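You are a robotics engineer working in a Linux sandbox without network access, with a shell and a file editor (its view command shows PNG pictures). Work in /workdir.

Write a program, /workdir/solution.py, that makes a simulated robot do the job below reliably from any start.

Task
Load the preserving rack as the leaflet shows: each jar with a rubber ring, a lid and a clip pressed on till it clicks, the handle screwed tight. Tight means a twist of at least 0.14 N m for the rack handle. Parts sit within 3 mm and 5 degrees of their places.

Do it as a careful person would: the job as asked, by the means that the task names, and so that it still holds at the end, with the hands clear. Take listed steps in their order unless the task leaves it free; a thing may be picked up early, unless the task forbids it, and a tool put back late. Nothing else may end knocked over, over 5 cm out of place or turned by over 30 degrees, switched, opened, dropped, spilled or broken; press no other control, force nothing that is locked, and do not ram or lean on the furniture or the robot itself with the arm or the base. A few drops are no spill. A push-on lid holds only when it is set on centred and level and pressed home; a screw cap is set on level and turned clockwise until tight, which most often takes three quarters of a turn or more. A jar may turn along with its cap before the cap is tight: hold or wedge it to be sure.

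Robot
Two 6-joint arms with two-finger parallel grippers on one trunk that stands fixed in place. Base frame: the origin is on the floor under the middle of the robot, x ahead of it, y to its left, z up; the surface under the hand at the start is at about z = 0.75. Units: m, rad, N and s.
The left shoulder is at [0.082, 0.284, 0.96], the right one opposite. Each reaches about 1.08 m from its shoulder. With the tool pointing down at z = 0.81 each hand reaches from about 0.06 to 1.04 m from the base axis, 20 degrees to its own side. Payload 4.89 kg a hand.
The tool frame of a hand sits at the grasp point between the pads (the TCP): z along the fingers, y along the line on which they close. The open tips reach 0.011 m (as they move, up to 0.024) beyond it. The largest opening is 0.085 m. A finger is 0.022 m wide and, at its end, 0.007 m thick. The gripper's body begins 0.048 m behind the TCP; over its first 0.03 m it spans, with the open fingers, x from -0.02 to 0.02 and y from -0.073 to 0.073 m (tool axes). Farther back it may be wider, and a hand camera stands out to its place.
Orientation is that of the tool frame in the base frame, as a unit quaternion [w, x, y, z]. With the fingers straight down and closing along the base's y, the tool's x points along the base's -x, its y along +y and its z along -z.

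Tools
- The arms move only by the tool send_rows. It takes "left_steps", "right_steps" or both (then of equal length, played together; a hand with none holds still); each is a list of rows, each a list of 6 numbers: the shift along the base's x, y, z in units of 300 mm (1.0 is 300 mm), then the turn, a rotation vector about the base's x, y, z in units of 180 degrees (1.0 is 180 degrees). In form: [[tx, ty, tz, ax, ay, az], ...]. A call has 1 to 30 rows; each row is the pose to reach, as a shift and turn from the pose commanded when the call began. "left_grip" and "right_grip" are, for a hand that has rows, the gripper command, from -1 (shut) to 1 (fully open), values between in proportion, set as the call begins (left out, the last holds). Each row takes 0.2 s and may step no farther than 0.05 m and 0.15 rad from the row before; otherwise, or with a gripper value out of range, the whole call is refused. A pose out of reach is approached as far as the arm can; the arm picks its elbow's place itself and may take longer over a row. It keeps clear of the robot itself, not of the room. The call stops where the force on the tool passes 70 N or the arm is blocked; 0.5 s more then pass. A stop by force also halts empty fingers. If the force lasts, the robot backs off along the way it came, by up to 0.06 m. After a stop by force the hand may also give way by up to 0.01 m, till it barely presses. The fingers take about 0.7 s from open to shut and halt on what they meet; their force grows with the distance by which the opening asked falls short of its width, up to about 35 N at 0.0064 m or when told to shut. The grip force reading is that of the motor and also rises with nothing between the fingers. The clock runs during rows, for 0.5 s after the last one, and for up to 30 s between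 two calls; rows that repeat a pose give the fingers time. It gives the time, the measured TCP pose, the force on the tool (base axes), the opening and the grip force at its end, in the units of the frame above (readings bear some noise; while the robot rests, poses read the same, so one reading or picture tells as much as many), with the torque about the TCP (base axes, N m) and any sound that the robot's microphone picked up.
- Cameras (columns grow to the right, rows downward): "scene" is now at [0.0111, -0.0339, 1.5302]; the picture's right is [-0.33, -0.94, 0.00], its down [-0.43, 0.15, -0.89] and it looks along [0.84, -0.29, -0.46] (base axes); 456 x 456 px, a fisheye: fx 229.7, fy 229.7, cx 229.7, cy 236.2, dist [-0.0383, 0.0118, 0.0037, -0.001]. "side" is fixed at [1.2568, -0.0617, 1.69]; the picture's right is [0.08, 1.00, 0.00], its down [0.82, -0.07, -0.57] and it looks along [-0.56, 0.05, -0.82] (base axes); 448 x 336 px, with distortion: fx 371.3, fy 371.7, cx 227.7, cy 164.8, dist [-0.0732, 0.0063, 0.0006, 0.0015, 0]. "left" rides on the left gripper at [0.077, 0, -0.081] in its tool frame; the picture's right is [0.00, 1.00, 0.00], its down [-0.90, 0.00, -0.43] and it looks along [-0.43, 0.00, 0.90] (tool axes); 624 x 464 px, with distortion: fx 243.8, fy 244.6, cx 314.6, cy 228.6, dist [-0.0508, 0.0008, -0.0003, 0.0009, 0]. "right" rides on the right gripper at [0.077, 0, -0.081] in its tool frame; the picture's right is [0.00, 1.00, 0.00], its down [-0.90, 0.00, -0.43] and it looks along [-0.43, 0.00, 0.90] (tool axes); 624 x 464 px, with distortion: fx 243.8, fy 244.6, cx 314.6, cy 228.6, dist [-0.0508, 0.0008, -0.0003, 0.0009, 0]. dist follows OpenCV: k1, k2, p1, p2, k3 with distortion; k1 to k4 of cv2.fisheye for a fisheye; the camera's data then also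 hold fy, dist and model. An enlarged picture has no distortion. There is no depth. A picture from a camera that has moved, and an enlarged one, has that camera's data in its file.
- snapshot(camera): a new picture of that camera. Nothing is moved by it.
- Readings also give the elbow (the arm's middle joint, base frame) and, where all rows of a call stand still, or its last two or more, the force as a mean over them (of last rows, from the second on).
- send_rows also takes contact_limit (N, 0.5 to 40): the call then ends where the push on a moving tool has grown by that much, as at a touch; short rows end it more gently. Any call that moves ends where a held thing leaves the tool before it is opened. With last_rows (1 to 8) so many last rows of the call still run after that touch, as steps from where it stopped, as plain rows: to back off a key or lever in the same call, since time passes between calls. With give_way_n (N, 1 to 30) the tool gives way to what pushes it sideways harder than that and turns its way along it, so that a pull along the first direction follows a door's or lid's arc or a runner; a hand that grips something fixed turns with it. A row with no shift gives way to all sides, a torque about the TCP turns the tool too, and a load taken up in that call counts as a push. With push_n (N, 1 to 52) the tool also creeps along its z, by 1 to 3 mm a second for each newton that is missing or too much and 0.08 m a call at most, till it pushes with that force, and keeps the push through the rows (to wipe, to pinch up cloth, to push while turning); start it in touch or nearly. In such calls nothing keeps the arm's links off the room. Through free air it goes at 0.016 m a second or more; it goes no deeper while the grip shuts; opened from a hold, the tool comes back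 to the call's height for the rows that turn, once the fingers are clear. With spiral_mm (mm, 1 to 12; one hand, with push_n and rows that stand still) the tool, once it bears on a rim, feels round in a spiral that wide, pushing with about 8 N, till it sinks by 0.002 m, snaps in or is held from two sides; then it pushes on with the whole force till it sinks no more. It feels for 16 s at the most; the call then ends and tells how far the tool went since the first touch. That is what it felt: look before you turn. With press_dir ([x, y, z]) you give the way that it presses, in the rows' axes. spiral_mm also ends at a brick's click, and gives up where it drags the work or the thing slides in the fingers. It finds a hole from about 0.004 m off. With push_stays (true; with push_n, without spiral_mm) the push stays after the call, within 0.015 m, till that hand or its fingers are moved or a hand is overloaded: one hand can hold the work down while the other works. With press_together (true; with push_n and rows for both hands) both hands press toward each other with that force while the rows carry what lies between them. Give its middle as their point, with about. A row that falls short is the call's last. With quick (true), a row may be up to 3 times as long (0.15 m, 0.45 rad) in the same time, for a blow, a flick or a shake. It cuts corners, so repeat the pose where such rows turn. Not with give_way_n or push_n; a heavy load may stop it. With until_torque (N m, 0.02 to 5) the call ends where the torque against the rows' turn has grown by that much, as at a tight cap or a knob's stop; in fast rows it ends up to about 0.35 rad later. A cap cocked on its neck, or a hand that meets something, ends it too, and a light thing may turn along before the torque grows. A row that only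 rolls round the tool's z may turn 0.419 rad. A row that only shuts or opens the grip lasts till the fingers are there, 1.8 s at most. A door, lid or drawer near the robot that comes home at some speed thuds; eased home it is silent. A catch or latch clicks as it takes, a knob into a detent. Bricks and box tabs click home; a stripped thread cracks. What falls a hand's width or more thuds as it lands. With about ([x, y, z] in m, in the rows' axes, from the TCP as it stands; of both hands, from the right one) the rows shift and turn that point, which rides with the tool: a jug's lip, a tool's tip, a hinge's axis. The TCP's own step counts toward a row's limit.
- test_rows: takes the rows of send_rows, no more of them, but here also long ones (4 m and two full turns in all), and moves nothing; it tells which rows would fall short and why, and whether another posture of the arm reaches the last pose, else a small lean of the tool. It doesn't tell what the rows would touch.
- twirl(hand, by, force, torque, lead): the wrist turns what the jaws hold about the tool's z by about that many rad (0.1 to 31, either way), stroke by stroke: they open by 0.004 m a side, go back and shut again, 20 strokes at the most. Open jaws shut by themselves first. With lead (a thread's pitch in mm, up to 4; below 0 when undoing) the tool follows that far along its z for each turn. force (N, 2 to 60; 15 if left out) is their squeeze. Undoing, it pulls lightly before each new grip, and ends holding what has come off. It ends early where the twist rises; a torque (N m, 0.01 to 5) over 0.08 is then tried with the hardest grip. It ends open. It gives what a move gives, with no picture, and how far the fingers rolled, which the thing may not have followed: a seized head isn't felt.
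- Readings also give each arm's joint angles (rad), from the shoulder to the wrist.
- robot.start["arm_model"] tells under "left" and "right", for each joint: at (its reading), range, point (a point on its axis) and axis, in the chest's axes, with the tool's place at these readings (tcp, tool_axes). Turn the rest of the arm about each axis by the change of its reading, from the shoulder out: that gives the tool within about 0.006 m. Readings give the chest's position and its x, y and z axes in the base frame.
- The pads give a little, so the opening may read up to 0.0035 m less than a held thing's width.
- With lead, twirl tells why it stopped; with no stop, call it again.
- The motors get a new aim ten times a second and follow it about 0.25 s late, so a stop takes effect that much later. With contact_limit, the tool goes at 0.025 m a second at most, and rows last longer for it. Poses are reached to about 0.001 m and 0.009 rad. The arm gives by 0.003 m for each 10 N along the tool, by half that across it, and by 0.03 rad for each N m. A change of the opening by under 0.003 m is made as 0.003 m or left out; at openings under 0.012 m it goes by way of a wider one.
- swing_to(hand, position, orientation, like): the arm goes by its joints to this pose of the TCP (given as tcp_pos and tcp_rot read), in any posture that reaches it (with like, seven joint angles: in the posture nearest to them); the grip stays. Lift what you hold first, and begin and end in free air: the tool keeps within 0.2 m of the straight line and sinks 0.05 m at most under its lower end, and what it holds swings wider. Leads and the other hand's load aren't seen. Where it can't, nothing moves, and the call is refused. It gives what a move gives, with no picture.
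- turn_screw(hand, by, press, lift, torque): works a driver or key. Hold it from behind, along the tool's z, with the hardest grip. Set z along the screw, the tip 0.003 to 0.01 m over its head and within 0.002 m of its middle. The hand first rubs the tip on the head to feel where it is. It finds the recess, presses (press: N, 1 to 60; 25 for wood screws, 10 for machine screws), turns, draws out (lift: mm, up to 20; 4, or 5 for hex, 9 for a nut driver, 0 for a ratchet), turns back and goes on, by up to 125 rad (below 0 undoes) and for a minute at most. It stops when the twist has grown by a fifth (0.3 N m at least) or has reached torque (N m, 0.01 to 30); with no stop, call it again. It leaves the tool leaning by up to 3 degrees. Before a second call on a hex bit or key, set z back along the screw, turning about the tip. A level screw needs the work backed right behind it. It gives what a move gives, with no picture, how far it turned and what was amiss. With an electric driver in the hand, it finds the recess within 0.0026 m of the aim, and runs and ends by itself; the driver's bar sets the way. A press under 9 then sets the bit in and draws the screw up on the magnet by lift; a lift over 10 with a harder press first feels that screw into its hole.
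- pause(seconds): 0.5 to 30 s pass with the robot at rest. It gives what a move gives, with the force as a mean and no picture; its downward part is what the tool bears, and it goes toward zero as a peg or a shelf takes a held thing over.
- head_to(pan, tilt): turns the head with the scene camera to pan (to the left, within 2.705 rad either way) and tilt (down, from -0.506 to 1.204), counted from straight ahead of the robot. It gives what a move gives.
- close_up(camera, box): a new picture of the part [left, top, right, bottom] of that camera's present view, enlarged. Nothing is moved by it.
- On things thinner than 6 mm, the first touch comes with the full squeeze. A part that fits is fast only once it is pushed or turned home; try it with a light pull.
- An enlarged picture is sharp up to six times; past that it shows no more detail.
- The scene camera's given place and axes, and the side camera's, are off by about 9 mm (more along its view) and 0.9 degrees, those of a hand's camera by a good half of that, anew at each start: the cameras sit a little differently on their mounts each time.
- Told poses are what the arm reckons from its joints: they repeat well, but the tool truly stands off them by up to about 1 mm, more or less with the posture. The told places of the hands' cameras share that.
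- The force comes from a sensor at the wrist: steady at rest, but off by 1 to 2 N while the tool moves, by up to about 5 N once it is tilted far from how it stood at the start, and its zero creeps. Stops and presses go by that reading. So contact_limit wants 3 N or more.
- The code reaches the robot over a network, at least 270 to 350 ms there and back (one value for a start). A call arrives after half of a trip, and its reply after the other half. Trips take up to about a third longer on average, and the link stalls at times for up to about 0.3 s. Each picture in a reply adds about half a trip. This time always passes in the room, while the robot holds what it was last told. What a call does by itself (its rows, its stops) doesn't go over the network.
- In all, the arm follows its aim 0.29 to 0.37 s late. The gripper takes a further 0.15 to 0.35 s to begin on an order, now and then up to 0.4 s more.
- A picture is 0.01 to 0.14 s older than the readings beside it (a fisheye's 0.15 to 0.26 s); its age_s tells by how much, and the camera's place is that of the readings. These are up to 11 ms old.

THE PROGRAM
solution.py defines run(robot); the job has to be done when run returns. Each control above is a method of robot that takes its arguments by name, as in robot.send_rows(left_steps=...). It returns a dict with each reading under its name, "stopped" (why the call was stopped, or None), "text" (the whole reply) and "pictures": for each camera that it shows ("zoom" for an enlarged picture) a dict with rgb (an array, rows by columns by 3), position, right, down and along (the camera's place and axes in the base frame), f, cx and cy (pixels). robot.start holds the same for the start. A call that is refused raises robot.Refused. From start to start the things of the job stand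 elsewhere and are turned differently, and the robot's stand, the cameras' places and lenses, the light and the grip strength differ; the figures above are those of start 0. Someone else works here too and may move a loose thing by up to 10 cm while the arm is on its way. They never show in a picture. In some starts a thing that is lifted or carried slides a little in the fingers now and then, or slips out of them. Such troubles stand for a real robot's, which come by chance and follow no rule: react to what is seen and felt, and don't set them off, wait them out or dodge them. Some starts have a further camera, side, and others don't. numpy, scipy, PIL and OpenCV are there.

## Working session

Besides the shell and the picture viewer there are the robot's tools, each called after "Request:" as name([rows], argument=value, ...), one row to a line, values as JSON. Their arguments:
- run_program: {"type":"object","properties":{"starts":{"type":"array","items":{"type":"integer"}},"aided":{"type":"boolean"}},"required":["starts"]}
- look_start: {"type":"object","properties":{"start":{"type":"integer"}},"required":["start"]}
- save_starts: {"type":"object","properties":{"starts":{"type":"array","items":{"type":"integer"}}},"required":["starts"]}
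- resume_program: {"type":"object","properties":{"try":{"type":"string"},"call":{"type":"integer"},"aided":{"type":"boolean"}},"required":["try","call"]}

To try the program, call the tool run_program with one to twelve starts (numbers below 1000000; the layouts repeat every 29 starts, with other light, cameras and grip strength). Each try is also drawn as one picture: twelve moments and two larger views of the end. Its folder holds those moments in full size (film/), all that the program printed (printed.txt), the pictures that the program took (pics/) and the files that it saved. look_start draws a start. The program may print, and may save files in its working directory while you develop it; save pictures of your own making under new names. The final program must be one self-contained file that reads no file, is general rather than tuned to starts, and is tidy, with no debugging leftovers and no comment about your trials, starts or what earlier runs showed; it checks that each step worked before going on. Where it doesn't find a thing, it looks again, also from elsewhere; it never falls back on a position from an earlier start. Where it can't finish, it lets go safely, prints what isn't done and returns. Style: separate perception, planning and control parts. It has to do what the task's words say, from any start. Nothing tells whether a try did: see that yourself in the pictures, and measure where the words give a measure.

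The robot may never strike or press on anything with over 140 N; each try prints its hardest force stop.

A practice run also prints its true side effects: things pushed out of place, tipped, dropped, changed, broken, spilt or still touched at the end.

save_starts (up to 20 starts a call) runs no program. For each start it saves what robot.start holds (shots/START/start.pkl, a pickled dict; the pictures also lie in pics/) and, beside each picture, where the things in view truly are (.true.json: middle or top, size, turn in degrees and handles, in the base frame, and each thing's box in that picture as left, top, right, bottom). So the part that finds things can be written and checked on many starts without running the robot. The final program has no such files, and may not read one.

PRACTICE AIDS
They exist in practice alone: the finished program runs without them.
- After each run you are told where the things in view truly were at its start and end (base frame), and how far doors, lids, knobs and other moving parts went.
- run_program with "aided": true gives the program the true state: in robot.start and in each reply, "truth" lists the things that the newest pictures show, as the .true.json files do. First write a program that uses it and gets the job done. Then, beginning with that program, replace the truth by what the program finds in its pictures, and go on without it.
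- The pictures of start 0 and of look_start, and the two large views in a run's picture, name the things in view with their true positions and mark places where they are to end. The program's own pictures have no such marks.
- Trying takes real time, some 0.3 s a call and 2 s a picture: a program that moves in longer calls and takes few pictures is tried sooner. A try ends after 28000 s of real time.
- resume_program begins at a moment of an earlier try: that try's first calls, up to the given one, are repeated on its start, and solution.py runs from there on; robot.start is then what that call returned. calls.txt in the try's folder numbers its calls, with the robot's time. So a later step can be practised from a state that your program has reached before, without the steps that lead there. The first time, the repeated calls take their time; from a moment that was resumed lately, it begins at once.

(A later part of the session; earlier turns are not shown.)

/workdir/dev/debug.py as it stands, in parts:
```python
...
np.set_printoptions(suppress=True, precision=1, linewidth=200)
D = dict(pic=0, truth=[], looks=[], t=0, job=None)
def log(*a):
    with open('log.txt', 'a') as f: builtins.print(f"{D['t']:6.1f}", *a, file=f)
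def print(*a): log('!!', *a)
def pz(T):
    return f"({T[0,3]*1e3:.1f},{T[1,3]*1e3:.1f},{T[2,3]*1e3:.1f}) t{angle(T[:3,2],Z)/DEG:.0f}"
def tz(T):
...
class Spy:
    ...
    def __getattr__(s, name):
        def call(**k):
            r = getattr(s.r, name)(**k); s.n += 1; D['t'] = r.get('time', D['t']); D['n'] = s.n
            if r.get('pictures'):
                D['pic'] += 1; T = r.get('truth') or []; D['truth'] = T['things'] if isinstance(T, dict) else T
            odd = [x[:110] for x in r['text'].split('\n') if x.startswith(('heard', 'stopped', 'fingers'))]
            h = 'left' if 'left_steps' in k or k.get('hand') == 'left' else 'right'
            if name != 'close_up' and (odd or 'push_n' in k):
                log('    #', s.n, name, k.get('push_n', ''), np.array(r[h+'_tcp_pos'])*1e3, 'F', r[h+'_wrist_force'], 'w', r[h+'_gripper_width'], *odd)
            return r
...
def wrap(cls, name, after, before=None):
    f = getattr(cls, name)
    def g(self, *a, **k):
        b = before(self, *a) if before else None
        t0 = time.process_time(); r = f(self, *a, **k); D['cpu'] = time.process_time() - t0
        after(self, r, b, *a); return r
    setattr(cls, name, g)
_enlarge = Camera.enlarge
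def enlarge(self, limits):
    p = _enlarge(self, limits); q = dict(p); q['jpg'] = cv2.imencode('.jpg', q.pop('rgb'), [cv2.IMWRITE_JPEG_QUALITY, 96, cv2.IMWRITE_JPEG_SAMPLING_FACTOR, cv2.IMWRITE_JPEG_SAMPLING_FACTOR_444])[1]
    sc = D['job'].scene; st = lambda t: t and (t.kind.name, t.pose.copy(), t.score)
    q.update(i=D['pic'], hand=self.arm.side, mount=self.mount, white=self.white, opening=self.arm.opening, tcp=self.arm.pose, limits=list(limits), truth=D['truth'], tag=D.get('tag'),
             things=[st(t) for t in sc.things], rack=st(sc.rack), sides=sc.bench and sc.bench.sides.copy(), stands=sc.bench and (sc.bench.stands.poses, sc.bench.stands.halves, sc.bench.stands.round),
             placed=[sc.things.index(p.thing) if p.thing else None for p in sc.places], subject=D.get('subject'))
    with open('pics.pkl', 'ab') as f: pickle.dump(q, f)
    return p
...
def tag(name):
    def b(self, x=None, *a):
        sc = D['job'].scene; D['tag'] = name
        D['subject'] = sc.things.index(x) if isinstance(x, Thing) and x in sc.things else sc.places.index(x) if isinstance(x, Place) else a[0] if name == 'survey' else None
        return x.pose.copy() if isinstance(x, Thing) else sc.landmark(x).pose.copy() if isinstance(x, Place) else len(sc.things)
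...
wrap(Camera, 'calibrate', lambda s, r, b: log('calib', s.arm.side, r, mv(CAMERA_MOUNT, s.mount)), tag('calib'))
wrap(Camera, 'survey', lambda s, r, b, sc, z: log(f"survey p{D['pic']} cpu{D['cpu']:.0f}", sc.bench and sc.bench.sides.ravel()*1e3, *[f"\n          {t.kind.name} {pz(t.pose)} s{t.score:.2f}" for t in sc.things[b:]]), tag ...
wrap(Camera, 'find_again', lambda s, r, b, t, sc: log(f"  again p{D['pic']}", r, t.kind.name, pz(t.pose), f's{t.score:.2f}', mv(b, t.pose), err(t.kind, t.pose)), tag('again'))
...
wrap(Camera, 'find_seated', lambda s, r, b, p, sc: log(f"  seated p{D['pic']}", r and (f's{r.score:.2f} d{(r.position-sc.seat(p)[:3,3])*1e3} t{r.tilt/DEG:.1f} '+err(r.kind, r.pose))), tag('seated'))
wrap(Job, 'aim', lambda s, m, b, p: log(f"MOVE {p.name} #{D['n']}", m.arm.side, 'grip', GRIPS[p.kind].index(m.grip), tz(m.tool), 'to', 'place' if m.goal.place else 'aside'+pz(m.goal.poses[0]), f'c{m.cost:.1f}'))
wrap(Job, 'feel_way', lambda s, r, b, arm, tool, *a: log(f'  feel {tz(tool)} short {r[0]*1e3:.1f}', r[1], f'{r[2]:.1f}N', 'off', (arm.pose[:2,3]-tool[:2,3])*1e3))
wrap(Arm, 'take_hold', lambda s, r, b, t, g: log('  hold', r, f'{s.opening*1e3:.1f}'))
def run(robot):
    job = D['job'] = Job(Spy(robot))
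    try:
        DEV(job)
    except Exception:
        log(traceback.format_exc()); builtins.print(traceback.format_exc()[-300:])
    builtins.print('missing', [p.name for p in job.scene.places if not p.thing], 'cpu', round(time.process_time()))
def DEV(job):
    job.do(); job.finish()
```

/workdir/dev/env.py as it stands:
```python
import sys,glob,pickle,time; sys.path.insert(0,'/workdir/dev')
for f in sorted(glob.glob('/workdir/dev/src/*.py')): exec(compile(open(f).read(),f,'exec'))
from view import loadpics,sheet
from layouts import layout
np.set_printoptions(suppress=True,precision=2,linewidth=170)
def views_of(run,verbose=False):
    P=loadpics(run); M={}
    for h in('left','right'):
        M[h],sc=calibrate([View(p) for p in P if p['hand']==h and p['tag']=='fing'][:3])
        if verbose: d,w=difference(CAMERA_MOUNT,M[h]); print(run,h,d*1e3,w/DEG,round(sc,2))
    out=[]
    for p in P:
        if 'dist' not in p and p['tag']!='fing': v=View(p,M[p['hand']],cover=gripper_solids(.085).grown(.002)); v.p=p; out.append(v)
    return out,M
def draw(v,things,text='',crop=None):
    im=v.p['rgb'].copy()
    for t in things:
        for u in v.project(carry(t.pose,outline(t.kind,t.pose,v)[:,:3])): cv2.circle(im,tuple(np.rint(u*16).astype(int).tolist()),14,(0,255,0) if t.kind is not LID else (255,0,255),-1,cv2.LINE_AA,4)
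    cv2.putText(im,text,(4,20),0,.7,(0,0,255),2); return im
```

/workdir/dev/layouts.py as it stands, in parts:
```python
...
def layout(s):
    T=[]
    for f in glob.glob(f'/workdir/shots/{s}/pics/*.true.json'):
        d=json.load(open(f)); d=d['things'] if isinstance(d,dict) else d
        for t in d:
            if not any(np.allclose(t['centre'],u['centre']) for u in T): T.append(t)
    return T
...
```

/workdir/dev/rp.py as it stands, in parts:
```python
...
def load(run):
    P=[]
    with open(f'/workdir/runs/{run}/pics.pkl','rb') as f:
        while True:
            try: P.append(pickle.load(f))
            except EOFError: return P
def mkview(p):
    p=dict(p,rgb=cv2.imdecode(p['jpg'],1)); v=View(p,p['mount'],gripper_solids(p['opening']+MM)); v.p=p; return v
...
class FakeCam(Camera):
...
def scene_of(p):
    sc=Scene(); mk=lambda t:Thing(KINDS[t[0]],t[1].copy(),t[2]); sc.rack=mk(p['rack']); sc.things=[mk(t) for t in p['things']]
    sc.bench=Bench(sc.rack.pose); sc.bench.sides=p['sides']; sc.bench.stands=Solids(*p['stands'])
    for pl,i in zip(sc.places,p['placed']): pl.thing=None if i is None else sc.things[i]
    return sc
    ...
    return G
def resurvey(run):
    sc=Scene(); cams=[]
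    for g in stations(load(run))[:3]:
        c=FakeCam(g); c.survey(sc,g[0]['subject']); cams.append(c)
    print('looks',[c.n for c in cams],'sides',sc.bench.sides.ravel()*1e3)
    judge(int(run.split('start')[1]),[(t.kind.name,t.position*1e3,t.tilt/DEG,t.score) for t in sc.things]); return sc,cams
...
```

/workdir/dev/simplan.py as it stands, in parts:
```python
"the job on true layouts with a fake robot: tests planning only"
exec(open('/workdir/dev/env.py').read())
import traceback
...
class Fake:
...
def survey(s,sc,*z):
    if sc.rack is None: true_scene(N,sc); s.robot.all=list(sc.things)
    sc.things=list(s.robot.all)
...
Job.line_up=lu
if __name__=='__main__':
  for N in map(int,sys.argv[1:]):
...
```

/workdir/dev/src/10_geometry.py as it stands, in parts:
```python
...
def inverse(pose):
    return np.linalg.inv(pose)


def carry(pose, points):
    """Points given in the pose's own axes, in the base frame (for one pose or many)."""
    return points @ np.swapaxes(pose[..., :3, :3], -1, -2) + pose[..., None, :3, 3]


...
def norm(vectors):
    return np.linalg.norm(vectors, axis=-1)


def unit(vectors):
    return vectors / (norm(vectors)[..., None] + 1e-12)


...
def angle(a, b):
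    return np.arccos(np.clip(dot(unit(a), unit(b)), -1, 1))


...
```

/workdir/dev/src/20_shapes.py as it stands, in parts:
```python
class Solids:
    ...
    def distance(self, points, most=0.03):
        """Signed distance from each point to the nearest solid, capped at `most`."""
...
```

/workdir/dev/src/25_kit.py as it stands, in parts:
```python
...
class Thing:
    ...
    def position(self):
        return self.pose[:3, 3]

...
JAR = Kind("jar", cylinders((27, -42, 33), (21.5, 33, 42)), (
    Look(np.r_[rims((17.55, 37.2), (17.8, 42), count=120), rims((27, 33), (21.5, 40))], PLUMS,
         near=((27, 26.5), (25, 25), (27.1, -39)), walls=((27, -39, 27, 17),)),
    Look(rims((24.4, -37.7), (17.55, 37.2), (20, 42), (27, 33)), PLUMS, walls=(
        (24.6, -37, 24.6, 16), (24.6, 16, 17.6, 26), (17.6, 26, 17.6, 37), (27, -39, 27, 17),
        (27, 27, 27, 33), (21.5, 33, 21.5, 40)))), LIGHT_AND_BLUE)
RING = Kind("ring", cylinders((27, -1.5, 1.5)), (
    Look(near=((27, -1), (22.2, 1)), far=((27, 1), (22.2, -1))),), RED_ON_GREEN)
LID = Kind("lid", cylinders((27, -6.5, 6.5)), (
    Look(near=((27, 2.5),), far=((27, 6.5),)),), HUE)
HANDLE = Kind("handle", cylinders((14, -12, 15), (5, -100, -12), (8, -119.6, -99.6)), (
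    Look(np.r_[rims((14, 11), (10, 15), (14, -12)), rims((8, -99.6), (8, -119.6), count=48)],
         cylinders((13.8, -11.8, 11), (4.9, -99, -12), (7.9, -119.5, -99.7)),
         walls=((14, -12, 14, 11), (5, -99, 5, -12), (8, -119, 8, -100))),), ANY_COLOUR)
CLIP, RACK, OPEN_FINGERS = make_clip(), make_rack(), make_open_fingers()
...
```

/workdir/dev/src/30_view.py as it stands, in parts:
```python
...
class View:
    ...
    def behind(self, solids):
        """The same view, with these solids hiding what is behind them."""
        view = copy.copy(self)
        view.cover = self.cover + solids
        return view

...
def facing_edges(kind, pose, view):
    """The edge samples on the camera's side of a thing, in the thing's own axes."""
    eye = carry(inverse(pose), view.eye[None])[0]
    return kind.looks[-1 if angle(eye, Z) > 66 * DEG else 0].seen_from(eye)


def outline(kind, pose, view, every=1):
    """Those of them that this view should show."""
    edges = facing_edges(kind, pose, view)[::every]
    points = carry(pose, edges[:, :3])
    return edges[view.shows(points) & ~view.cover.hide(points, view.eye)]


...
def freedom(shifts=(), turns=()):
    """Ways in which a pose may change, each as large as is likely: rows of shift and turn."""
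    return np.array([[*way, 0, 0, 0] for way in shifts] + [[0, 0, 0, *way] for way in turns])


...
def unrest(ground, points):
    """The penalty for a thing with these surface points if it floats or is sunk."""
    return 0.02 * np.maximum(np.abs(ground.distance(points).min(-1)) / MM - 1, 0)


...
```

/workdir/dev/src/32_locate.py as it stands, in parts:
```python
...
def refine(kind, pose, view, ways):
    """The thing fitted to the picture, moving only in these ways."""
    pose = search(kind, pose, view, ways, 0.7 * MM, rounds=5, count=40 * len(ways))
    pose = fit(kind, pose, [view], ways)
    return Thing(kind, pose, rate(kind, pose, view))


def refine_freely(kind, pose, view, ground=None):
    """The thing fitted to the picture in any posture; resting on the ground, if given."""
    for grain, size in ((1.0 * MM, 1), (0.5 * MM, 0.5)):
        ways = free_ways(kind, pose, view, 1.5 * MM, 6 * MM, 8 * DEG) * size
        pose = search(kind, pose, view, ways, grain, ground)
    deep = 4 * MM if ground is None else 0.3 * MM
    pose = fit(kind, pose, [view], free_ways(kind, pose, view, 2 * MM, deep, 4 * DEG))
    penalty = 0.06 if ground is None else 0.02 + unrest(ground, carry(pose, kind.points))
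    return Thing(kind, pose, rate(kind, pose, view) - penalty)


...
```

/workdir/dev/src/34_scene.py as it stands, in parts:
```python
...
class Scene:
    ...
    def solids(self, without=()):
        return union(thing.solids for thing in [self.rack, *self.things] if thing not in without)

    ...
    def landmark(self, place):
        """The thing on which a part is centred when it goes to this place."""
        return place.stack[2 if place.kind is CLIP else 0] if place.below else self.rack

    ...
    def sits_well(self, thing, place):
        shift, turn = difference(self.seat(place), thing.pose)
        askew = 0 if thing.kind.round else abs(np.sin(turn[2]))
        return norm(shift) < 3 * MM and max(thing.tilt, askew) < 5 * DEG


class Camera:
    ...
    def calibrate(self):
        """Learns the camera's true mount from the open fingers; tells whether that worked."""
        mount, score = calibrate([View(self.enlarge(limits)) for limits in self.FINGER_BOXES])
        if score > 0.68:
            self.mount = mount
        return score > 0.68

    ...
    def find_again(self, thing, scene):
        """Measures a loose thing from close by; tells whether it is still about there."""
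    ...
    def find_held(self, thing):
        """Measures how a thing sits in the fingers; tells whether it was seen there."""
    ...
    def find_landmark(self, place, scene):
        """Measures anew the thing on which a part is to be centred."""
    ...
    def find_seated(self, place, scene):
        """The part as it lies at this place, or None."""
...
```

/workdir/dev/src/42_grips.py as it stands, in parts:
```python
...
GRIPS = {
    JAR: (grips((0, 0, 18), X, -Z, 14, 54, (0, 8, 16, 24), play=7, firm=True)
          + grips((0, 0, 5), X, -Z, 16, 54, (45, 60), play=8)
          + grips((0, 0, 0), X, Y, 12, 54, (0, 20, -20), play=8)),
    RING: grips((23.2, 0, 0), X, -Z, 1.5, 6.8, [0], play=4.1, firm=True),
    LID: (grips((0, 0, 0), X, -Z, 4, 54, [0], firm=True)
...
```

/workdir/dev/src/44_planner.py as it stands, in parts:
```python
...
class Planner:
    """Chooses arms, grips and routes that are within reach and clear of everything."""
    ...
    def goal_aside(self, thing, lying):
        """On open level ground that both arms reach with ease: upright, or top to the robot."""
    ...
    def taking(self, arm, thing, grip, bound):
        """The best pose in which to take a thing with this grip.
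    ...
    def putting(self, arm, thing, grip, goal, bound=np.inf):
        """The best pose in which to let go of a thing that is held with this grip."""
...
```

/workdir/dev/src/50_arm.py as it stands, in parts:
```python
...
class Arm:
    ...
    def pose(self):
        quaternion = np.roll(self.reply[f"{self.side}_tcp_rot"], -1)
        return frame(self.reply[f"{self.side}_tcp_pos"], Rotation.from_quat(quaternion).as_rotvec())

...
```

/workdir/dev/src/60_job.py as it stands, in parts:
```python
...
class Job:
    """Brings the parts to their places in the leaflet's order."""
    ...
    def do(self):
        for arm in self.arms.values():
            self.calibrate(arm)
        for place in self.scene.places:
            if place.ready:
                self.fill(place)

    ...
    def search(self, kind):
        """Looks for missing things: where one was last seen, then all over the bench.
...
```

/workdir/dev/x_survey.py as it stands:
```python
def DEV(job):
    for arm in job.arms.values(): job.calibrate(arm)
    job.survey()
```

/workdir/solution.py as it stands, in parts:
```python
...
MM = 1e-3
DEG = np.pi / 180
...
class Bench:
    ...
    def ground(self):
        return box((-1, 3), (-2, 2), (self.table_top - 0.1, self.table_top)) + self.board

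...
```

```bash
cd /workdir/dev; export OMP_NUM_THREADS=1
cat > /tmp/t1.py <<'E'
import sys; sys.path.insert(0,'/workdir/dev'); src=open('/workdir/dev/simplan.py').read().split("if __name__")[0]; exec(src)
N=3; f=Fake(N); f.job=Job(f); OUT=[]
nm=Planner.next_move
def next_move(s,things,place):
    m=nm(s,things,place)
    if m and m.goal.costs[0]>8:
        t=things[0]; g=s.goal_aside(t,False); print('thing',t.position,'spot',g.poses[0][:3,3],'rack',s.scene.rack.position)
        for arm in s.arms:
            for i in (11,12,21,22):
                gr=GRIPS[CLIP][i]; a=s.taking(arm,t,gr,np.inf); b=s.putting(arm,t,gr,g); print(arm.side,i,a and a[0],b and b[0])
        print(m.cost); raise SystemExit
    return m
Planner.next_move=next_move
f.job.do()
E
python3 /tmp/t1.py
```

```text
thing [ 0.66 -0.14  0.77] spot [0.54 0.04 0.77] rack [ 0.83 -0.08  0.77]
left 11 None 10.658489649976017
left 12 None 8.350962858295008
left 21 None 10.658083805485406
left 22 None 8.351265414173314
right 11 None 10.654168851246993
right 12 None 8.362415451717432
right 21 None 10.65348665541328
right 22 None 8.3632405931794
16.71519228910385
```

```bash
cd /workdir/dev; export OMP_NUM_THREADS=1
sed -i 's/print(m.cost); raise SystemExit/print(m.cost, t.pose); globals()["K"]=globals().get("K",0)+1\n        if K==2: raise SystemExit/' /tmp/t1.py; python3 /tmp/t1.py
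```

```text
thing [ 0.66 -0.14  0.77] spot [0.54 0.04 0.77] rack [ 0.83 -0.08  0.77]
left 11 None 10.658489649976017
left 12 None 8.350962858295008
left 21 None 10.658083805485406
left 22 None 8.351265414173314
right 11 None 10.654168851246993
right 12 None 8.362415451717432
right 21 None 10.65348665541328
right 22 None 8.3632405931794
16.71519228910385 [[-0.88  0.   -0.47  0.66]
 [-0.47 -0.    0.88 -0.14]
 [ 0.    1.    0.    0.77]
 [ 0.    0.    0.    1.  ]]
thing [ 0.66 -0.14  0.77] spot [0.54 0.04 0.77] rack [ 0.83 -0.08  0.77]
left 11 None 10.664182632032864
left 12 None 8.351936460238937
left 21 None 10.664519286059987
left 22 None 8.352312432096275
right 11 None 10.654168851246993
right 12 None 8.362415451717432
right 21 None 10.65348665541328
right 22 None 8.3632405931794
16.55821199027098 [[-0.88  0.   -0.47  0.66]
 [-0.47 -0.    0.88 -0.14]
 [ 0.    1.    0.    0.77]
 [ 0.    0.    0.    1.  ]]
```

```bash
cd /workdir/dev; export OMP_NUM_THREADS=1
sed -i 's/if K==2/if K==4/' /tmp/t1.py; python3 /tmp/t1.py | tail -26
```

```text
thing [0.54 0.04 0.75] spot [0.54 0.04 0.77] rack [ 0.83 -0.08  0.77]
left 11 None 10.6540328116915
left 12 None 8.354743980015662
left 21 None 10.65362696720089
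left 22 None 8.354441424137356
right 11 None 10.654168851246993
right 12 None 8.362415451717432
right 21 None 10.65348665541328
right 22 None 8.3632405931794
18.434547117958243 [[-0.   -0.   -1.    0.54]
 [-1.    0.    0.    0.04]
 [ 0.    1.   -0.    0.75]
 [ 0.    0.    0.    1.  ]]
thing [0.54 0.04 0.75] spot [0.54 0.04 0.77] rack [ 0.83 -0.08  0.77]
left 11 None 10.65231639761862
left 12 None 8.356460394088543
left 21 None 10.651910553128008
left 22 None 8.356157838210237
right 11 None 10.654168851246993
right 12 None 8.362415451717432
right 21 None 10.65348665541328
right 22 None 8.3632405931794
18.4426743318096 [[-0.   -0.   -1.    0.54]
 [-1.    0.    0.    0.04]
 [ 0.    1.   -0.    0.75]
 [ 0.    0.    0.    1.  ]]
```

```bash
cd /workdir/dev; export OMP_NUM_THREADS=1
python3 - <<'E'
s=open('simplan.py').read()
s=s.replace("if __name__","_fw=Job.feel_way\nJob.feel_way=lambda s,arm,tool,away,length,beyond:_fw(s,arm,tool,away,length,0)\nif __name__")
open('simplan.py','w').write(s)
E
(python3 simplan.py $(seq 0 14) 2>&1 | uniq > /tmp/sp_a.txt) & (python3 simplan.py $(seq 15 28) 2>&1 | uniq > /tmp/sp_b.txt); wait; cat /tmp/sp_a.txt /tmp/sp_b.txt | grep -v "rack is loaded" | sed -E 's/ [JRL][lr][0-9]+t[0-9]+>[0-9]+//g' | cut -c1-220
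```

```text
0 Cl12t30>A60 Cl3t8>8 Cl12t30>A60 Cr0t0>0 Cl12t33>A60 Cl0t0>0 Cl12t30>A60 Cl0t0>0 Hl0t0>0 T596 n263 cpu9
1 Jl10t33>A60 Cr12t30>A60 Cr3t8>8 Cl12t30>A60 Cr1t0>0 Cl29t0>LAY0 Cl12t30>A60 Cl0t0>0 Cl18t20>LAY20 Cl12t30>A60 Cl3t8>8 Hr0t0>0 T671 n296 cpu11
2 Cr9t36>26 Cr12t30>A60 Cr0t0>0 Cl12t30>A60 Cl1t0>0 Cl17t20>LAY0 Cl12t30>A60 Cr0t0>0 Hr0t0>0 T574 n260 cpu7
3 Cr12t30>A60 Cr3t8>8 Cl12t30>A60 Cr0t0>0 Cl12t30>A60 Cl1t0>0 Cl24t0>LAY0 Cl12t30>A60 Cl3t8>8 Hr0t0>0 T606 n271 cpu12
4 Jl10t30>A60 Cl6t20>20 Cl12t30>A60 Cr3t8>8 Cl12t30>A60 Cr1t0>0 Cl25t0>LAY0 Cl12t30>A60 Cr0t0>0 Hr1t0>0 T634 n278 cpu9
5 Cl5t14>14 Cl12t30>A60 Cr3t8>8 Cl12t30>A60 Cl0t0>0 Cl21t45>A45 Cl3t8>8 Hr0t0>2 T575 n251 cpu8
6 Cr12t30>A60 Cr1t0>0 Cl12t30>A60 Cr1t0>0 Cl12t37>A60 Cr0t0>0 Cr30t2>LAY20 Cr12t30>A60 Cr1t0>0 Hr0t0>0 T585 n269 cpu10
7 Jl10t30>A60 Cr12t30>A60 Cr0t0>0 Cl12t30>A60 Cr1t0>0 Cl12t30>A60 Cr1t0>0 Cr12t30>A60 Cr1t0>0 Hr1t0>0 T620 n278 cpu9
8 Jr10t30>A60 Cr12t30>A60 Cr0t0>0 Cr12t30>A60 Cr0t0>0 Cr12t30>A60 Cr0t0>0 Cr11t45>A45 Cr1t0>0 Hr0t0>0 T588 n270 cpu9
9 Jr9t45>A45 Cl12t30>A60 Cr1t0>0 Cl12t30>A60 Cr1t0>0 Cl12t30>A60 Cr0t0>0 Cr12t30>A60 Cr0t0>0 Hr1t0>0 T611 n273 cpu10
10 Cr12t30>A60 Cr3t8>8 Cr12t30>A60 Cr0t0>0 Cl12t30>A60 Cl0t0>0 Cl18t20>LAY20 Cl12t30>A60 Cl3t8>8 Hr0t0>0 T600 n269 cpu9
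11 Cl12t30>A60 Cr5t14>14 Cr18t2>LAY20 Cr12t30>A60 Cr3t8>8 Cl17t0>LAY0 Cl12t30>A60 Cl3t8>8 Cl31t20>LAY20 Cl12t30>A60 Cr1t0>0 Hr1t0>0 T664 n296 cpu12
12 Cr12t30>A60 Cr3t8>8 Cl22t30>A60 Cr0t0>0 Cl12t30>A60 Cl0t0>0 Cl18t20>LAY20 Cl12t30>A60 Cl3t8>8 Hr0t0>0 T620 n274 cpu9
13 Cr12t30>A60 Cr3t8>8 Cl22t30>A60 Cr0t0>0 Cl22t30>A60 Cl0t0>0 Cl16t0>LAY0 Cl12t30>A60 Cl3t8>8 Hr0t0>0 T603 n271 cpu9
14 Cr12t30>A60 Cr3t8>8 Cl12t30>A60 Cr1t0>0 Cl12t30>A60 Cl0t0>0 Cl17t0>LAY0 Cl12t30>A60 Cl3t8>8 Hr0t0>0 T616 n272 cpu8
15 Cl12t30>A60 Cr5t14>14 Cr12t30>A60 Cr3t8>8 Cl12t30>A60 Cl3t8>8 Cl17t0>LAY0 Cl12t30>A60 Cr0t0>0 Hr0t0>0 T617 n275 cpu10
16 Cr12t30>A60 Cr0t0>0 Cr12t30>A60 Cr0t0>0 Cl12t30>A60 Cr1t0>0 Cl12t30>A60 Cr1t0>0 Hr0t0>0 T563 n259 cpu8
17 Cl6t20>20 Cl12t30>A60 Cr0t0>0 Cl22t30>A60 Cl1t0>0 Cl29t0>LAY0 Cl12t30>A60 Cr0t0>0 Hr1t0>0 T587 n264 cpu8
18 Cr12t30>A60 Cr1t0>0 Cr12t30>A60 Cr0t0>0 Cl22t30>A60 Cr0t0>0 Cr12t42>A60 Cr0t0>0 Hr1t0>0 T551 n256 cpu9
19 Cl12t30>A60 Cr3t8>8 Cr12t30>A60 Cr3t8>8 Cl22t30>A60 Cr1t0>0 Cl16t0>LAY0 Cl12t30>A60 Cr0t0>0 Hr1t0>0 T633 n282 cpu11
20 Cr12t30>A60 Cr3t8>8 Cr12t32>A60 Cr3t8>8 Cr10t45>A45 Cr1t0>0 Cl32t20>LAY20 Cl12t30>A60 Cr0t0>0 Hr1t0>0 T589 n267 cpu10
21 Lr10t17>A40 Cl12t30>A60 Cr5t14>14 Cl22t30>A60 Cr3t8>8 Cr22t30>A60 Cr0t0>0 Cl17t0>LAY0 Cl12t30>A60 Cr0t0>0 Hr1t0>0 T662 n288 cpu10
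22 Cl12t30>A60 Cr1t0>0 Cl12t30>A60 Cr0t0>0 Cl16t0>LAY0 Cl12t30>A60 Cr0t0>0 Cl18t20>LAY20 Cl12t30>A60 Cr0t0>0 Hr1t0>0 T640 n288 cpu10
23 Jl10t30>A60 Cl3t8>8 Cl12t14>A60 Cr1t0>0 Cl12t30>A60 Cl1t0>0 Cl12t30>A60 Cl1t0>0 Hl1t0>0 T586 n261 cpu8
24 Cl12t30>A60 Cr3t8>8 Cr11t45>A45 Cr3t8>8 Cl17t0>LAY0 Cl12t30>A60 Cr0t0>0 Cl38t30>LAY50 Cl12t30>A60 Cr0t0>0 Hr1t0>0 T664 n290 cpu11
25 Cr12t30>A60 Cr0t0>0 Cl12t30>A60 Cr0t0>0 Cr26t25>LAY25 Cr12t30>A60 Cr1t0>0 Cl19t20>LAY20 Cl12t30>A60 Cr0t0>0 Hr1t0>0 T627 n281 cpu12
26 Cl3t8>8 Cl12t30>A60 Cr1t0>0 Cl12t30>A60 Cl0t0>0 Cl21t45>A45 Cl0t0>0 Hl0t0>0 T562 n253 cpu8
27 Cl12t30>A60 Cr1t0>0 Cr12t44>A60 Cr0t0>0 Cl17t0>LAY0 Cl12t30>A60 Cl0t0>0 Cl30t2>LAY20 Cl12t30>A60 Cr0t0>0 Hr1t0>0 T643 n287 cpu10
28 Cl12t30>A60 Cl3t8>8 Cl12t30>A60 Cr0t0>0 Cl12t30>A60 Cl1t0>0 Cl12t30>A60 Cl0t0>0 Hl0t0>0 T600 n264 cpu9
```

```bash
cd /workdir/dev; export OMP_NUM_THREADS=1
python3 - <<'E'
s=open('debug.py').read()
s=s.replace("D = dict(pic=0, truth=[], looks=[], t=0, job=None)","D = dict(pic=0, truth=[], looks=[], t=0, job=None, n=0, w0=time.time(), setbacks=0)\nclass Abort(BaseException): pass\nMAXPICS, MAXSET = 260, 9")
s=s.replace("def print(*a): log('!!', *a)","def print(*a):\n    log('!!', *a); builtins.print(*a); D['setbacks'] += 1\n    if D['setbacks'] > MAXSET: raise Abort")
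s=s.replace("sides=sc.bench and sc.bench.sides.copy(), ","")
s=s.replace("    p = _enlarge(self, limits);","    if D['pic'] > MAXPICS: raise Abort\n    p = _enlarge(self, limits);")
s=s.replace("a[0] if name == 'survey' else None","([k.name for k in a[0]], a[1], a[2]) if name == 'survey' else None")
s=s.replace("""lambda s, r, b, sc, z: log(f"survey p{D['pic']} cpu{D['cpu']:.0f}", sc.bench and sc.bench.sides.ravel()*1e3, ""","""lambda s, r, b, sc, *z: log(f"survey p{D['pic']} cpu{D['cpu']:.0f}", z[1:], """)
s=s.replace("""log(f"MOVE {p.name} #{D['n']}",""","""log(f"MOVE {p.name} #{D['n']} wall{time.time()-D['w0']:.0f}",""")
s=s.replace("""short {r[0]*1e3:.1f}', r[1], f'{r[2]:.1f}N', 'off'""","""short {r*1e3:.1f}', f'{norm(arm.force-arm.free_force):.1f}N', 'off'""")
s=s.replace("    except Exception:\n        log(","    except Abort: log('ABORT'); builtins.print('ABORT')\n    except Exception:\n        log(")
s=s.replace("'cpu', round(time.process_time()))","'cpu', round(time.process_time()), 'wall', round(time.time()-D['w0']), 'pics', D['pic'], 'calls', D['n'])")
s=s.replace("def run(robot):","wrap(Job, 'feel_for_stud', lambda s, r, b, arm, tool, top: log(f'  stud top {top*1e3:.1f} -> {r*1e3:.1f} #{D[\"n\"]} off', (arm.pose[:2,3]-tool[:2,3])*1e3))\ndef run(robot):")
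s=s.replace("            if name != 'close_up' and (odd or 'push_n' in k):","            if name == 'twirl': odd += [x[:200] for x in r['text'].split('\\n') if 'roll' in x or 'torque asked' in x]\n            if name != 'close_up' and (odd or 'push_n' in k):")
open('debug.py','w').write(s)
s=open('rp.py').read()
s=s.replace(" sc.bench.sides=p['sides'];","")
s=s.replace("c=FakeCam(g); c.survey(sc,g[0]['subject']); cams.append(c)","c=FakeCam(g); z=g[0]['subject']; z=z[1] if len(z)==3 else z; c.survey(sc,[JAR,HANDLE,RING,LID,CLIP],z,thorough); cams.append(c)")
s=s.replace("def resurvey(run):","def resurvey(run,thorough=False):").replace(",'sides',sc.bench.sides.ravel()*1e3","")
open('rp.py','w').write(s)
open('x_survey.py','w').write("def DEV(job):\n    for arm in job.arms.values(): job.calibrate(arm)\n    job.search(JAR)\n")
E
ls /workdir/runs; cat > /tmp/t2.py <<'E'
import sys; sys.path.insert(0,'/workdir/dev'); exec(open('/workdir/dev/rp.py').read())
for r in sys.argv[1:]:
    t0=time.process_time(); resurvey(r); print('cpu',time.process_time()-t0)
E
(python3 /tmp/t2.py 012_start2 012_start4 013_start3 > /tmp/a.txt 2>&1 &  python3 /tmp/t2.py 012_start11 012_start23 > /tmp/b.txt 2>&1; wait); cat /tmp/a.txt /tmp/b.txt
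```

```text
003_start4
004_start0
005_start0
006_start0
006_start4
006_start9
007_start0
007_start13
007_start14
007_start23
007_start26
007_start3
008_start26
009_start16
009_start22
010_start1
010_start11
010_start2
010_start20
010_start23
010_start4
010_start5
010_start9
011_start11
011_start2
011_start23
011_start4
011_start9
012_start11
012_start2
012_start23
012_start4
013_start3
014_start3
looks [14, 5, 3]
2 jar 0.69 0.67 0.73 0.74 | handle 0.58 | ring 0.88 0.87 0.83(d1,t18/0) 0.90 | lid 0.92 0.86 0.80 0.84 | clip 0.71 0.62 0.49 
     MISS spring clip[0.883, 0.215, 0.767] t117
cpu 42.277737081
looks [11, 4, 9]
4 jar 0.69 0.50 0.68 0.60 | handle 0.65 | ring 0.88 0.89 0.88 0.88 | lid 0.77(d3,t6/0) 0.84 0.77 0.73 | clip 0.57 0.45 0.68 0.57
cpu 43.647153695
looks [11, 5, 5]
3 jar 0.80 0.75 0.65 0.63 | handle 0.68 | ring 0.90 0.89 0.89 0.91 | clip 0.68 0.59 0.56 0.52 | lid 0.88 0.81 0.83 0.63
cpu 46.04020609899999
looks [12, 4, 5]
11 jar 0.74 0.64 0.70 0.63 | handle 0.66 | ring 0.89(d7,t0/0) 0.90(d7,t0/0) 0.88(d7,t0/0) 0.89(d8,t0/0) | clip 0.70 0.47 0.55 0.62 | lid 0.75 0.88 0.77 0.71
cpu 43.797649241
looks [12, 3, 7]
23 handle 0.70 | ring 0.93 0.91 0.92 0.92 | lid 0.83 0.77 0.73 0.79 | clip 0.60 0.54 0.55 0.58 | jar 0.77 0.72 0.67 0.49
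cpu 43.38457880400001
```

```bash
cd /workdir/dev; export OMP_NUM_THREADS=1
cat > /tmp/t3.py <<'E'
import sys; sys.path.insert(0,'/workdir/dev'); exec(open('/workdir/dev/rp.py').read())
_ml=match_level; _mn=match_leaning
def match_level(kind,view,spot,*a):
    r=_ml(kind,view,spot,*a)
    if kind in (RING,): print(kind.name,spot,'level',[(np.round(t.position*1e3,1).tolist(),round(float(t.score),2)) for t in r])
    return r
def match_leaning(kind,view,spot,*a):
    r=_mn(kind,view,spot,*a)
    if kind in (RING,): print('    lean',[(np.round(t.position*1e3,1).tolist(),round(t.tilt/DEG),round(float(t.score),2)) for t in r])
    return r
_g=glimpse
def glimpse(kind,view,spot,b):
    r=_g(kind,view,spot,b)
    if kind is CLIP and spot[1]>.04 and r>.2: print('glimpse',spot,round(r,2))
    return r
resurvey(sys.argv[1])
print([ (t['centre']) for t in layout(int(sys.argv[1].split('start')[1])) if 'ring' in t['name'] and 'spring' not in t['name']])
E
(python3 /tmp/t3.py 012_start2 > /tmp/a.txt 2>&1 &  python3 /tmp/t3.py 012_start11 > /tmp/b.txt 2>&1; wait); cat /tmp/a.txt /tmp/b.txt
```

```text
ring [ 0.92 -0.29  0.77] level [([918.2, -304.3, 763.5], 0.87), ([915.3, -300.1, 770.5], 0.88)]
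    lean [([917.7, -303.5, 764.7], 0, 0.86), ([917.7, -303.5, 764.8], 0, 0.86), ([917.7, -303.5, 764.8], 0, 0.86)]
ring [ 0.84 -0.29  0.77] level [([836.8, -304.2, 763.5], 0.86), ([835.1, -300.0, 770.5], 0.87)]
    lean []
glimpse [0.73 0.07 0.77] 0.24
ring [ 0.78 -0.3   0.77] level [([756.4, -298.7, 763.5], 0.83), ([755.7, -299.5, 770.5], 0.83)]
    lean [([755.5, -299.8, 771.2], 18, 0.83), ([755.6, -299.7, 770.4], 18, 0.83), ([755.6, -299.7, 770.5], 18, 0.83)]
ring [ 0.67 -0.32  0.77] level [([675.6, -299.4, 770.5], 0.9), ([675.1, -298.8, 763.5], 0.83)]
    lean [([675.4, -299.1, 767.6], 3, 0.85), ([675.3, -299.0, 766.6], 3, 0.86), ([675.4, -299.1, 767.2], 3, 0.85)]
glimpse [0.81 0.22 0.77] 0.54
glimpse [0.85 0.23 0.77] 0.27
glimpse [0.9  0.22 0.77] 0.24
glimpse [0.95 0.1  0.77] 0.33
glimpse [0.78 0.23 0.77] 0.54
glimpse [0.91 0.11 0.77] 0.33
glimpse [0.81 0.19 0.77] 0.52
glimpse [0.92 0.38 0.77] 0.25
glimpse [0.89 0.39 0.77] 0.21
glimpse [0.93 0.21 0.77] 0.23
glimpse [0.88 0.52 0.77] 0.25
glimpse [0.36 0.09 0.77] 0.28
looks [14, 5, 3]
2 jar 0.69 0.67 0.73 0.74 | handle 0.58 | ring 0.88 0.87 0.83(d1,t18/0) 0.90 | lid 0.92 0.86 0.80 0.84 | clip 0.71 0.62 0.49 
     MISS spring clip[0.883, 0.215, 0.767] t117
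[[0.675, -0.3, 0.77], [0.755, -0.3, 0.77], [0.835, -0.3, 0.77], [0.915, -0.3, 0.77]]
ring [ 0.71 -0.28  0.77] level [([723.8, -249.8, 770.5], 0.89), ([723.8, -253.2, 763.5], 0.89)]
    lean [([723.8, -252.5, 764.8], 1, 0.88), ([723.8, -252.5, 764.9], 1, 0.88), ([723.8, -252.5, 765.0], 1, 0.88)]
ring [ 0.78 -0.25  0.77] level [([805.0, -253.3, 763.5], 0.9), ([803.8, -249.9, 770.5], 0.87)]
    lean [([804.7, -252.6, 764.8], 0, 0.88), ([804.8, -252.7, 764.8], 0, 0.88), ([804.7, -252.7, 764.8], 0, 0.88)]
ring [ 0.89 -0.24  0.77] level [([886.1, -253.4, 763.5], 0.88), ([883.6, -250.0, 770.5], 0.88)]
    lean []
ring [ 0.99 -0.27  0.77] level [([963.4, -250.1, 770.5], 0.88), ([967.2, -253.5, 763.5], 0.89)]
    lean [([966.7, -253.1, 764.4], 0, 0.87), ([966.7, -253.1, 764.3], 0, 0.87), ([966.7, -253.1, 764.4], 0, 0.87)]
glimpse [0.41 0.05 0.77] 0.37
glimpse [1.02 0.25 0.77] 0.33
glimpse [0.79 0.2  0.77] 0.34
glimpse [0.89 0.28 0.77] 0.26
glimpse [0.88 0.19 0.77] 0.41
glimpse [0.41 0.13 0.77] 0.3
glimpse [1.09 0.36 0.77] 0.21
glimpse [0.82 0.22 0.77] 0.35
glimpse [0.41 0.04 0.77] 0.29
glimpse [0.85 0.27 0.77] 0.23
glimpse [0.86 0.22 0.77] 0.4
glimpse [1.04 0.28 0.77] 0.33
glimpse [0.38 0.1  0.77] 0.42
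glimpse [0.86 0.16 0.77] 0.37
glimpse [0.95 0.26 0.77] 0.22
glimpse [0.42 0.09 0.77] 0.37
looks [12, 4, 5]
11 jar 0.74 0.64 0.70 0.63 | handle 0.66 | ring 0.89(d7,t0/0) 0.90(d7,t0/0) 0.88(d7,t0/0) 0.89(d8,t0/0) | clip 0.70 0.47 0.55 0.62 | lid 0.75 0.88 0.77 0.71
[[0.725, -0.25, 0.77], [0.805, -0.25, 0.77], [0.885, -0.25, 0.77], [0.965, -0.25, 0.77]]
```

```bash
cd /workdir/dev; export OMP_NUM_THREADS=1
python3 - <<'E'
s=open('src/32_locate.py').read()
s=s.replace('''def refine_freely(kind, pose, view, ground=None):''','''def would_topple(ground, points):
    """Whether a thing with these surface points bears on the ground on one side only."""
    gaps = ground.distance(points)
    feet = (points - points.mean(0))[gaps < gaps.min() + 2.5 * MM, :2]
    return (feet @ unit(feet.mean(0))).min() > 5 * MM


def refine_freely(kind, pose, view, ground=None):''')
s=s.replace('''    penalty = 0.06 if ground is None else 0.02 + unrest(ground, carry(pose, kind.points))
''','''    points, penalty = carry(pose, kind.points), 0.08
    if ground is not None and not would_topple(ground, points):
        penalty = min(0.02 + unrest(ground, points), 0.3)
''')
open('src/32_locate.py','w').write(s)
E
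cat > /tmp/t4.py <<'E'
import sys; sys.path.insert(0,'/workdir/dev'); exec(open('/workdir/dev/rp.py').read())
NAMES = dict(jar='plum jar', ring='rubber ring', lid='glass lid', clip='spring clip')
def err(p,kind, T):
    c = [t for t in p['truth'] if t['name'] == NAMES.get(kind.name)]
    if not c: return ''
    t = min(c, key=lambda t: norm(t['centre'] - T[:3, 3]))
    return f"err{(T[:3,3]-t['centre'])*1e3} t{angle(T[:3,2],Z)/DEG:.0f}/{t['tilt']}"
np.set_printoptions(precision=1)
P=load('013_start3'); tag=sys.argv[1]; P=[p for p in P if p['tag']==tag][:int(sys.argv[2])]
_ml=match_level
def match_level(kind,view,spot,*a):
    r=_ml(kind,view,spot,*a)
    if kind in (RING,): print('      level',[(round(t.position[2]*1e3,1),round(float(t.score),2)) for t in r])
    return r
for p in P:
    sc=scene_of(p); c=FakeCam([p]); t0=time.process_time()
    if tag in('again','held'):
        if p['subject'] is None: continue
        t=sc.things[p['subject']]; ok=c.find_again(t,sc) if tag=='again' else c.find_held(t)
        print(p['i'],tag,t.kind.name,ok,f's{t.score:.2f}',err(p,t.kind,t.pose),f'cpu{time.process_time()-t0:.1f}')
    elif tag=='mark':
        pl=sc.places[p['subject']]; ok=c.find_landmark(pl,sc); t=sc.landmark(pl); print(p['i'],tag,pl.name,ok,err(p,t.kind,t.pose))
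    else:
        pl=sc.places[p['subject']]; t=c.find_seated(pl,sc); print(p['i'],tag,pl.name,t and (f's{t.score:.2f}',bool(sc.sits_well(t,pl)),err(p,t.kind,t.pose)))
E
(python3 /tmp/t4.py again 30 > /tmp/a.txt 2>&1 &  (python3 /tmp/t4.py seated 22;python3 /tmp/t4.py held 22;python3 /tmp/t4.py mark 20) > /tmp/b.txt 2>&1; wait); cat /tmp/a.txt /tmp/b.txt
```

```text
81 again jar True s0.69 err[-0.3 -0.2  0. ] t0/0 cpu0.8
147 again jar True s0.69 err[-0.3  0.4  0. ] t0/0 cpu0.8
151 again jar True s0.64 err[-0.5 -0.1 -0.2] t0/0 cpu0.9
155 again jar True s0.55 err[ 3.2 -0.7  0.7] t3/0 cpu1.3
159 again jar False s0.31 err[  1.9   0.9 -15. ] t90/0 cpu0.5
223 again jar True s0.74 err[1.2 0.6 0.6] t0/0 cpu0.2
      level [(np.float64(764.1), 0.52), (np.float64(771.1), 0.87)]
227 again ring True s0.88 err[ 0.1  0.4 -0.1] t0/0 cpu0.2
      level [(np.float64(771.1), 0.85), (np.float64(764.1), 0.56)]
231 again ring True s0.88 err[-0.5 -0.1 -0.1] t1/0 cpu0.3
      level [(np.float64(771.1), 0.86), (np.float64(764.1), 0.59)]
232 again ring True s0.88 err[-0.1  0.  -0.3] t0/0 cpu0.3
      level [(np.float64(771.1), 0.88), (np.float64(764.1), 0.45)]
236 again ring True s0.88 err[-0.3 -0.3  0. ] t0/0 cpu0.3
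      level [(np.float64(764.1), 0.46), (np.float64(771.1), 0.87)]
242 again ring True s0.88 err[-0.5 -0.1  0.2] t0/0 cpu0.3
      level [(np.float64(771.1), 0.86), (np.float64(764.1), 0.53)]
243 again ring True s0.88 err[-0.3  0.3 -0.3] t0/0 cpu0.3
247 again lid True s0.83 err[-2.1  0.2  1.1] t0/0 cpu0.2
309 again lid True s0.82 err[-1.5  0.5  1.1] t0/0 cpu0.2
315 again lid True s0.74 err[ 0.2 -0.  -0.7] t3/0 cpu0.1
321 again lid True s0.81 err[-0.5  0.1 -0.3] t1/0 cpu0.3
325 again lid True s0.74 err[ 0.2 -0.  -1.1] t3/0 cpu0.1
375 again lid True s0.80 err[-1.3  0.3 -0.7] t16/17 cpu0.2
376 again lid True s0.78 err[-1.2  0.9 -1. ] t16/17 cpu0.2
431 again lid True s0.89 err[1.3 0.  1.1] t0/0 cpu0.0
493 again lid True s0.88 err[ 0.7 -0.2  1.1] t0/0 cpu0.0
558 again lid True s0.89 err[ 1.2 -0.1  1.1] t0/0 cpu0.0
623 again lid True s0.89 err[ 1.4 -0.6  1.1] t0/0 cpu0.0
624 again lid True s0.89 err[ 1.4 -0.5  1.1] t0/0 cpu0.0
625 again lid True s0.87 err[ 1.3 -0.2  1.1] t0/0 cpu0.0
697 again lid True s0.89 err[ 1.8 -0.5  1.1] t0/0 cpu0.0
764 again lid True s0.88 err[-1.6  0.6  1.1] t0/0 cpu0.0
1071 again clip True s0.55 err[0.1 0.6 0.9] t88/90 cpu1.1
1073 again clip True s0.51 err[-1.2 -0.3  1. ] t0/0 cpu0.3
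1124 again clip True s0.62 err[0.9 0.3 0.6] t90/90 cpu0.8
150 seated jar 1 ('s0.69', True, 'err[ 0.4 -0.3 -0.2] t0/0')
154 seated jar 2 ('s0.68', True, 'err[ 0.4  0.4 -0.6] t0/0')
158 seated jar 3 ('s0.64', True, 'err[1.5 0.1 0.6] t0/0')
226 seated jar 4 ('s0.83', True, 'err[1.7 0.4 0.6] t0/0')
230 seated ring 1 ('s0.80', True, 'err[-0.5 -0.4  1.1] t0/0')
235 seated ring 2 ('s0.83', True, 'err[-0.5  0.3  1.1] t0/0')
241 seated ring 3 ('s0.81', True, 'err[-0.9  0.2  1.1] t0/0')
246 seated ring 4 ('s0.79', True, 'err[-0.9 -0.2  1.1] t0/0')
314 seated lid 1 ('s0.84', True, 'err[-1.5 -0.2  1.1] t0/0')
320 seated lid 2 ('s0.82', True, 'err[-0.5  0.3  1.1] t0/0')
324 seated lid 2 ('s0.82', True, 'err[-1.4  0.   1.1] t0/0')
328 seated lid 3 ('s0.86', True, 'err[-1.2  0.3  1.1] t0/0')
767 seated lid 4 ('s0.86', True, 'err[-0.8 -0.2  1.1] t0/0')
148 held jar True s0.69 err[-1.2  0.7 -0.1] t1/0 cpu0.1
152 held jar True s0.64 err[-0.8  0.8  0.7] t0/0 cpu0.1
156 held jar True s0.54 err[ 0.6 -0.2  1.3] t0/0 cpu0.1
224 held jar True s0.72 err[1.3 0.4 1.9] t0/0 cpu0.1
228 held ring True s0.90 err[-0.3  0.3  0. ] t1/0 cpu0.0
233 held ring True s0.89 err[-0.9  0.4  1.4] t1/2 cpu0.0
237 held ring True s0.90 err[-1.8  0.5  1.5] t4/0 cpu0.0
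239 held ring True s0.61 err[-2.   0.8  0.9] t1/4 cpu0.1
244 held ring True s0.88 err[-1.3  0.9  0.9] t3/0 cpu0.0
310 held lid True s0.83 err[-1.   0.3 -0.1] t1/0 cpu0.0
312 held lid True s0.69 err[-1.2  1.  -0.6] t3/5 cpu0.0
316 held lid True s0.83 err[-0.3 -0.  -0.8] t2/0 cpu0.0
318 held lid True s0.65 err[-0.3  0.6 -0.7] t3/5 cpu0.0
322 held lid True s0.64 err[-0.3 -0.3 -0.8] t0/3 cpu0.0
326 held lid True s0.82 err[-0.7  0.3 -0.6] t1/0 cpu0.1
377 held lid False s0.77 err[-2.  -0.3 -0.9] t0/6 cpu0.1
379 held lid False s0.77 err[-1.7  0.5 -1.1] t0/2 cpu0.1
381 held lid False s0.77 err[-1.6 -0.1 -0.7] t1/2 cpu0.1
383 held lid True s0.77 err[-1.3  0.3  0. ] t2/2 cpu0.0
432 held lid True s0.89 err[ 0.6  2.3 -0.9] t2/0 cpu0.0
434 held lid True s0.71 err[ 0.6  2.6 -0.6] t2/0 cpu0.0
436 held lid True s0.71 err[ 1.4  2.3 -1. ] t2/0 cpu0.0
149 mark jar 1 True 
153 mark jar 2 True 
157 mark jar 3 True 
225 mark jar 4 False 
229 mark ring 1 True err[-0.3 -0.3  0.8] t0/0
234 mark ring 2 True err[-0.4  0.4  0.5] t0/0
238 mark ring 3 True err[-1.2 -0.1  2.1] t0/0
240 mark ring 3 True err[-1.1 -0.2  1.2] t0/0
245 mark ring 4 True err[-0.6  0.3  1.7] t0/0
311 mark lid 1 True err[-0.6 -0.4  1.1] t0/0
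313 mark lid 1 True err[-0.6 -0.2  1.5] t0/0
317 mark lid 2 True err[-0.4  0.3  0.7] t0/0
319 mark lid 2 True err[-0.5  0.3  1.5] t0/0
323 mark lid 2 True err[-0.8  0.1  1.5] t0/0
327 mark lid 3 True err[-1.  -0.1  0.8] t0/0
378 mark lid 3 True err[-1.  -0.2  1. ] t0/0
380 mark lid 3 True err[-1.  -0.3  1.3] t0/0
382 mark lid 3 True err[-1.2 -0.5  1.4] t0/0
433 mark lid 3 True err[1.3 0.1 1.2] t0/0
435 mark lid 3 True err[ 1.4 -0.4  1.8] t0/0
```

```bash
cd /workdir/dev; export OMP_NUM_THREADS=1
cat > /tmp/t5.py <<'E'
import sys; sys.path.insert(0,'/workdir/dev'); exec(open('/workdir/dev/rp.py').read())
P={p['i']:p for p in load('013_start3')}; ims=[]
for i in (377,381,225,157):
    p=P[i]; sc=scene_of(p); v=mkview(p)
    if p['tag']=='held':
        t=sc.things[p['subject']]; x,y,z=p['tcp'][:3,:3].T
        slide = freedom([x * 1.5 * MM, y * 0.7 * MM, z * 1.5 * MM],[y * 3 * DEG, x * 1.5 * DEG, z * 1.5 * DEG])
        f=refine(t.kind,t.pose,v,slide); print(i,f.score,len(outline(t.kind,t.pose,v)),len(facing_edges(t.kind,t.pose,v)), (inverse(p['tcp'])@t.pose)[:3,3]*1e3)
    else:
        pl=sc.places[p['subject']]; t=sc.rack; v=v.behind(sc.solids([t,*pl.stack])); f=refine(RACK,t.pose,v,freedom([X*1.5*MM,Y*1.5*MM],[Z*.5*DEG])); print(i,f.score,(f.position-t.position)*1e3,len(outline(t.kind,t.pose,v)),len(facing_edges(t.kind,t.pose,v)))
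    ims.append(draw(v,[f],str(i)))
cv2.imwrite('a.png',cv2.cvtColor(np.vstack([np.hstack(ims[:2]),np.hstack(ims[2:])]),cv2.COLOR_RGB2BGR))
E
python3 /tmp/t5.py
```

```text
377 0.3846140155594711 70 72 [ 0.12  0.28 18.17]
381 0.351805251558799 72 72 [ 0.12  0.28 18.17]
225 0.37399613477635296 [0.04 0.32 0.  ] 191 784
157 0.7143130734339895 [ 2.71 -0.61  0.  ] 393 782
```

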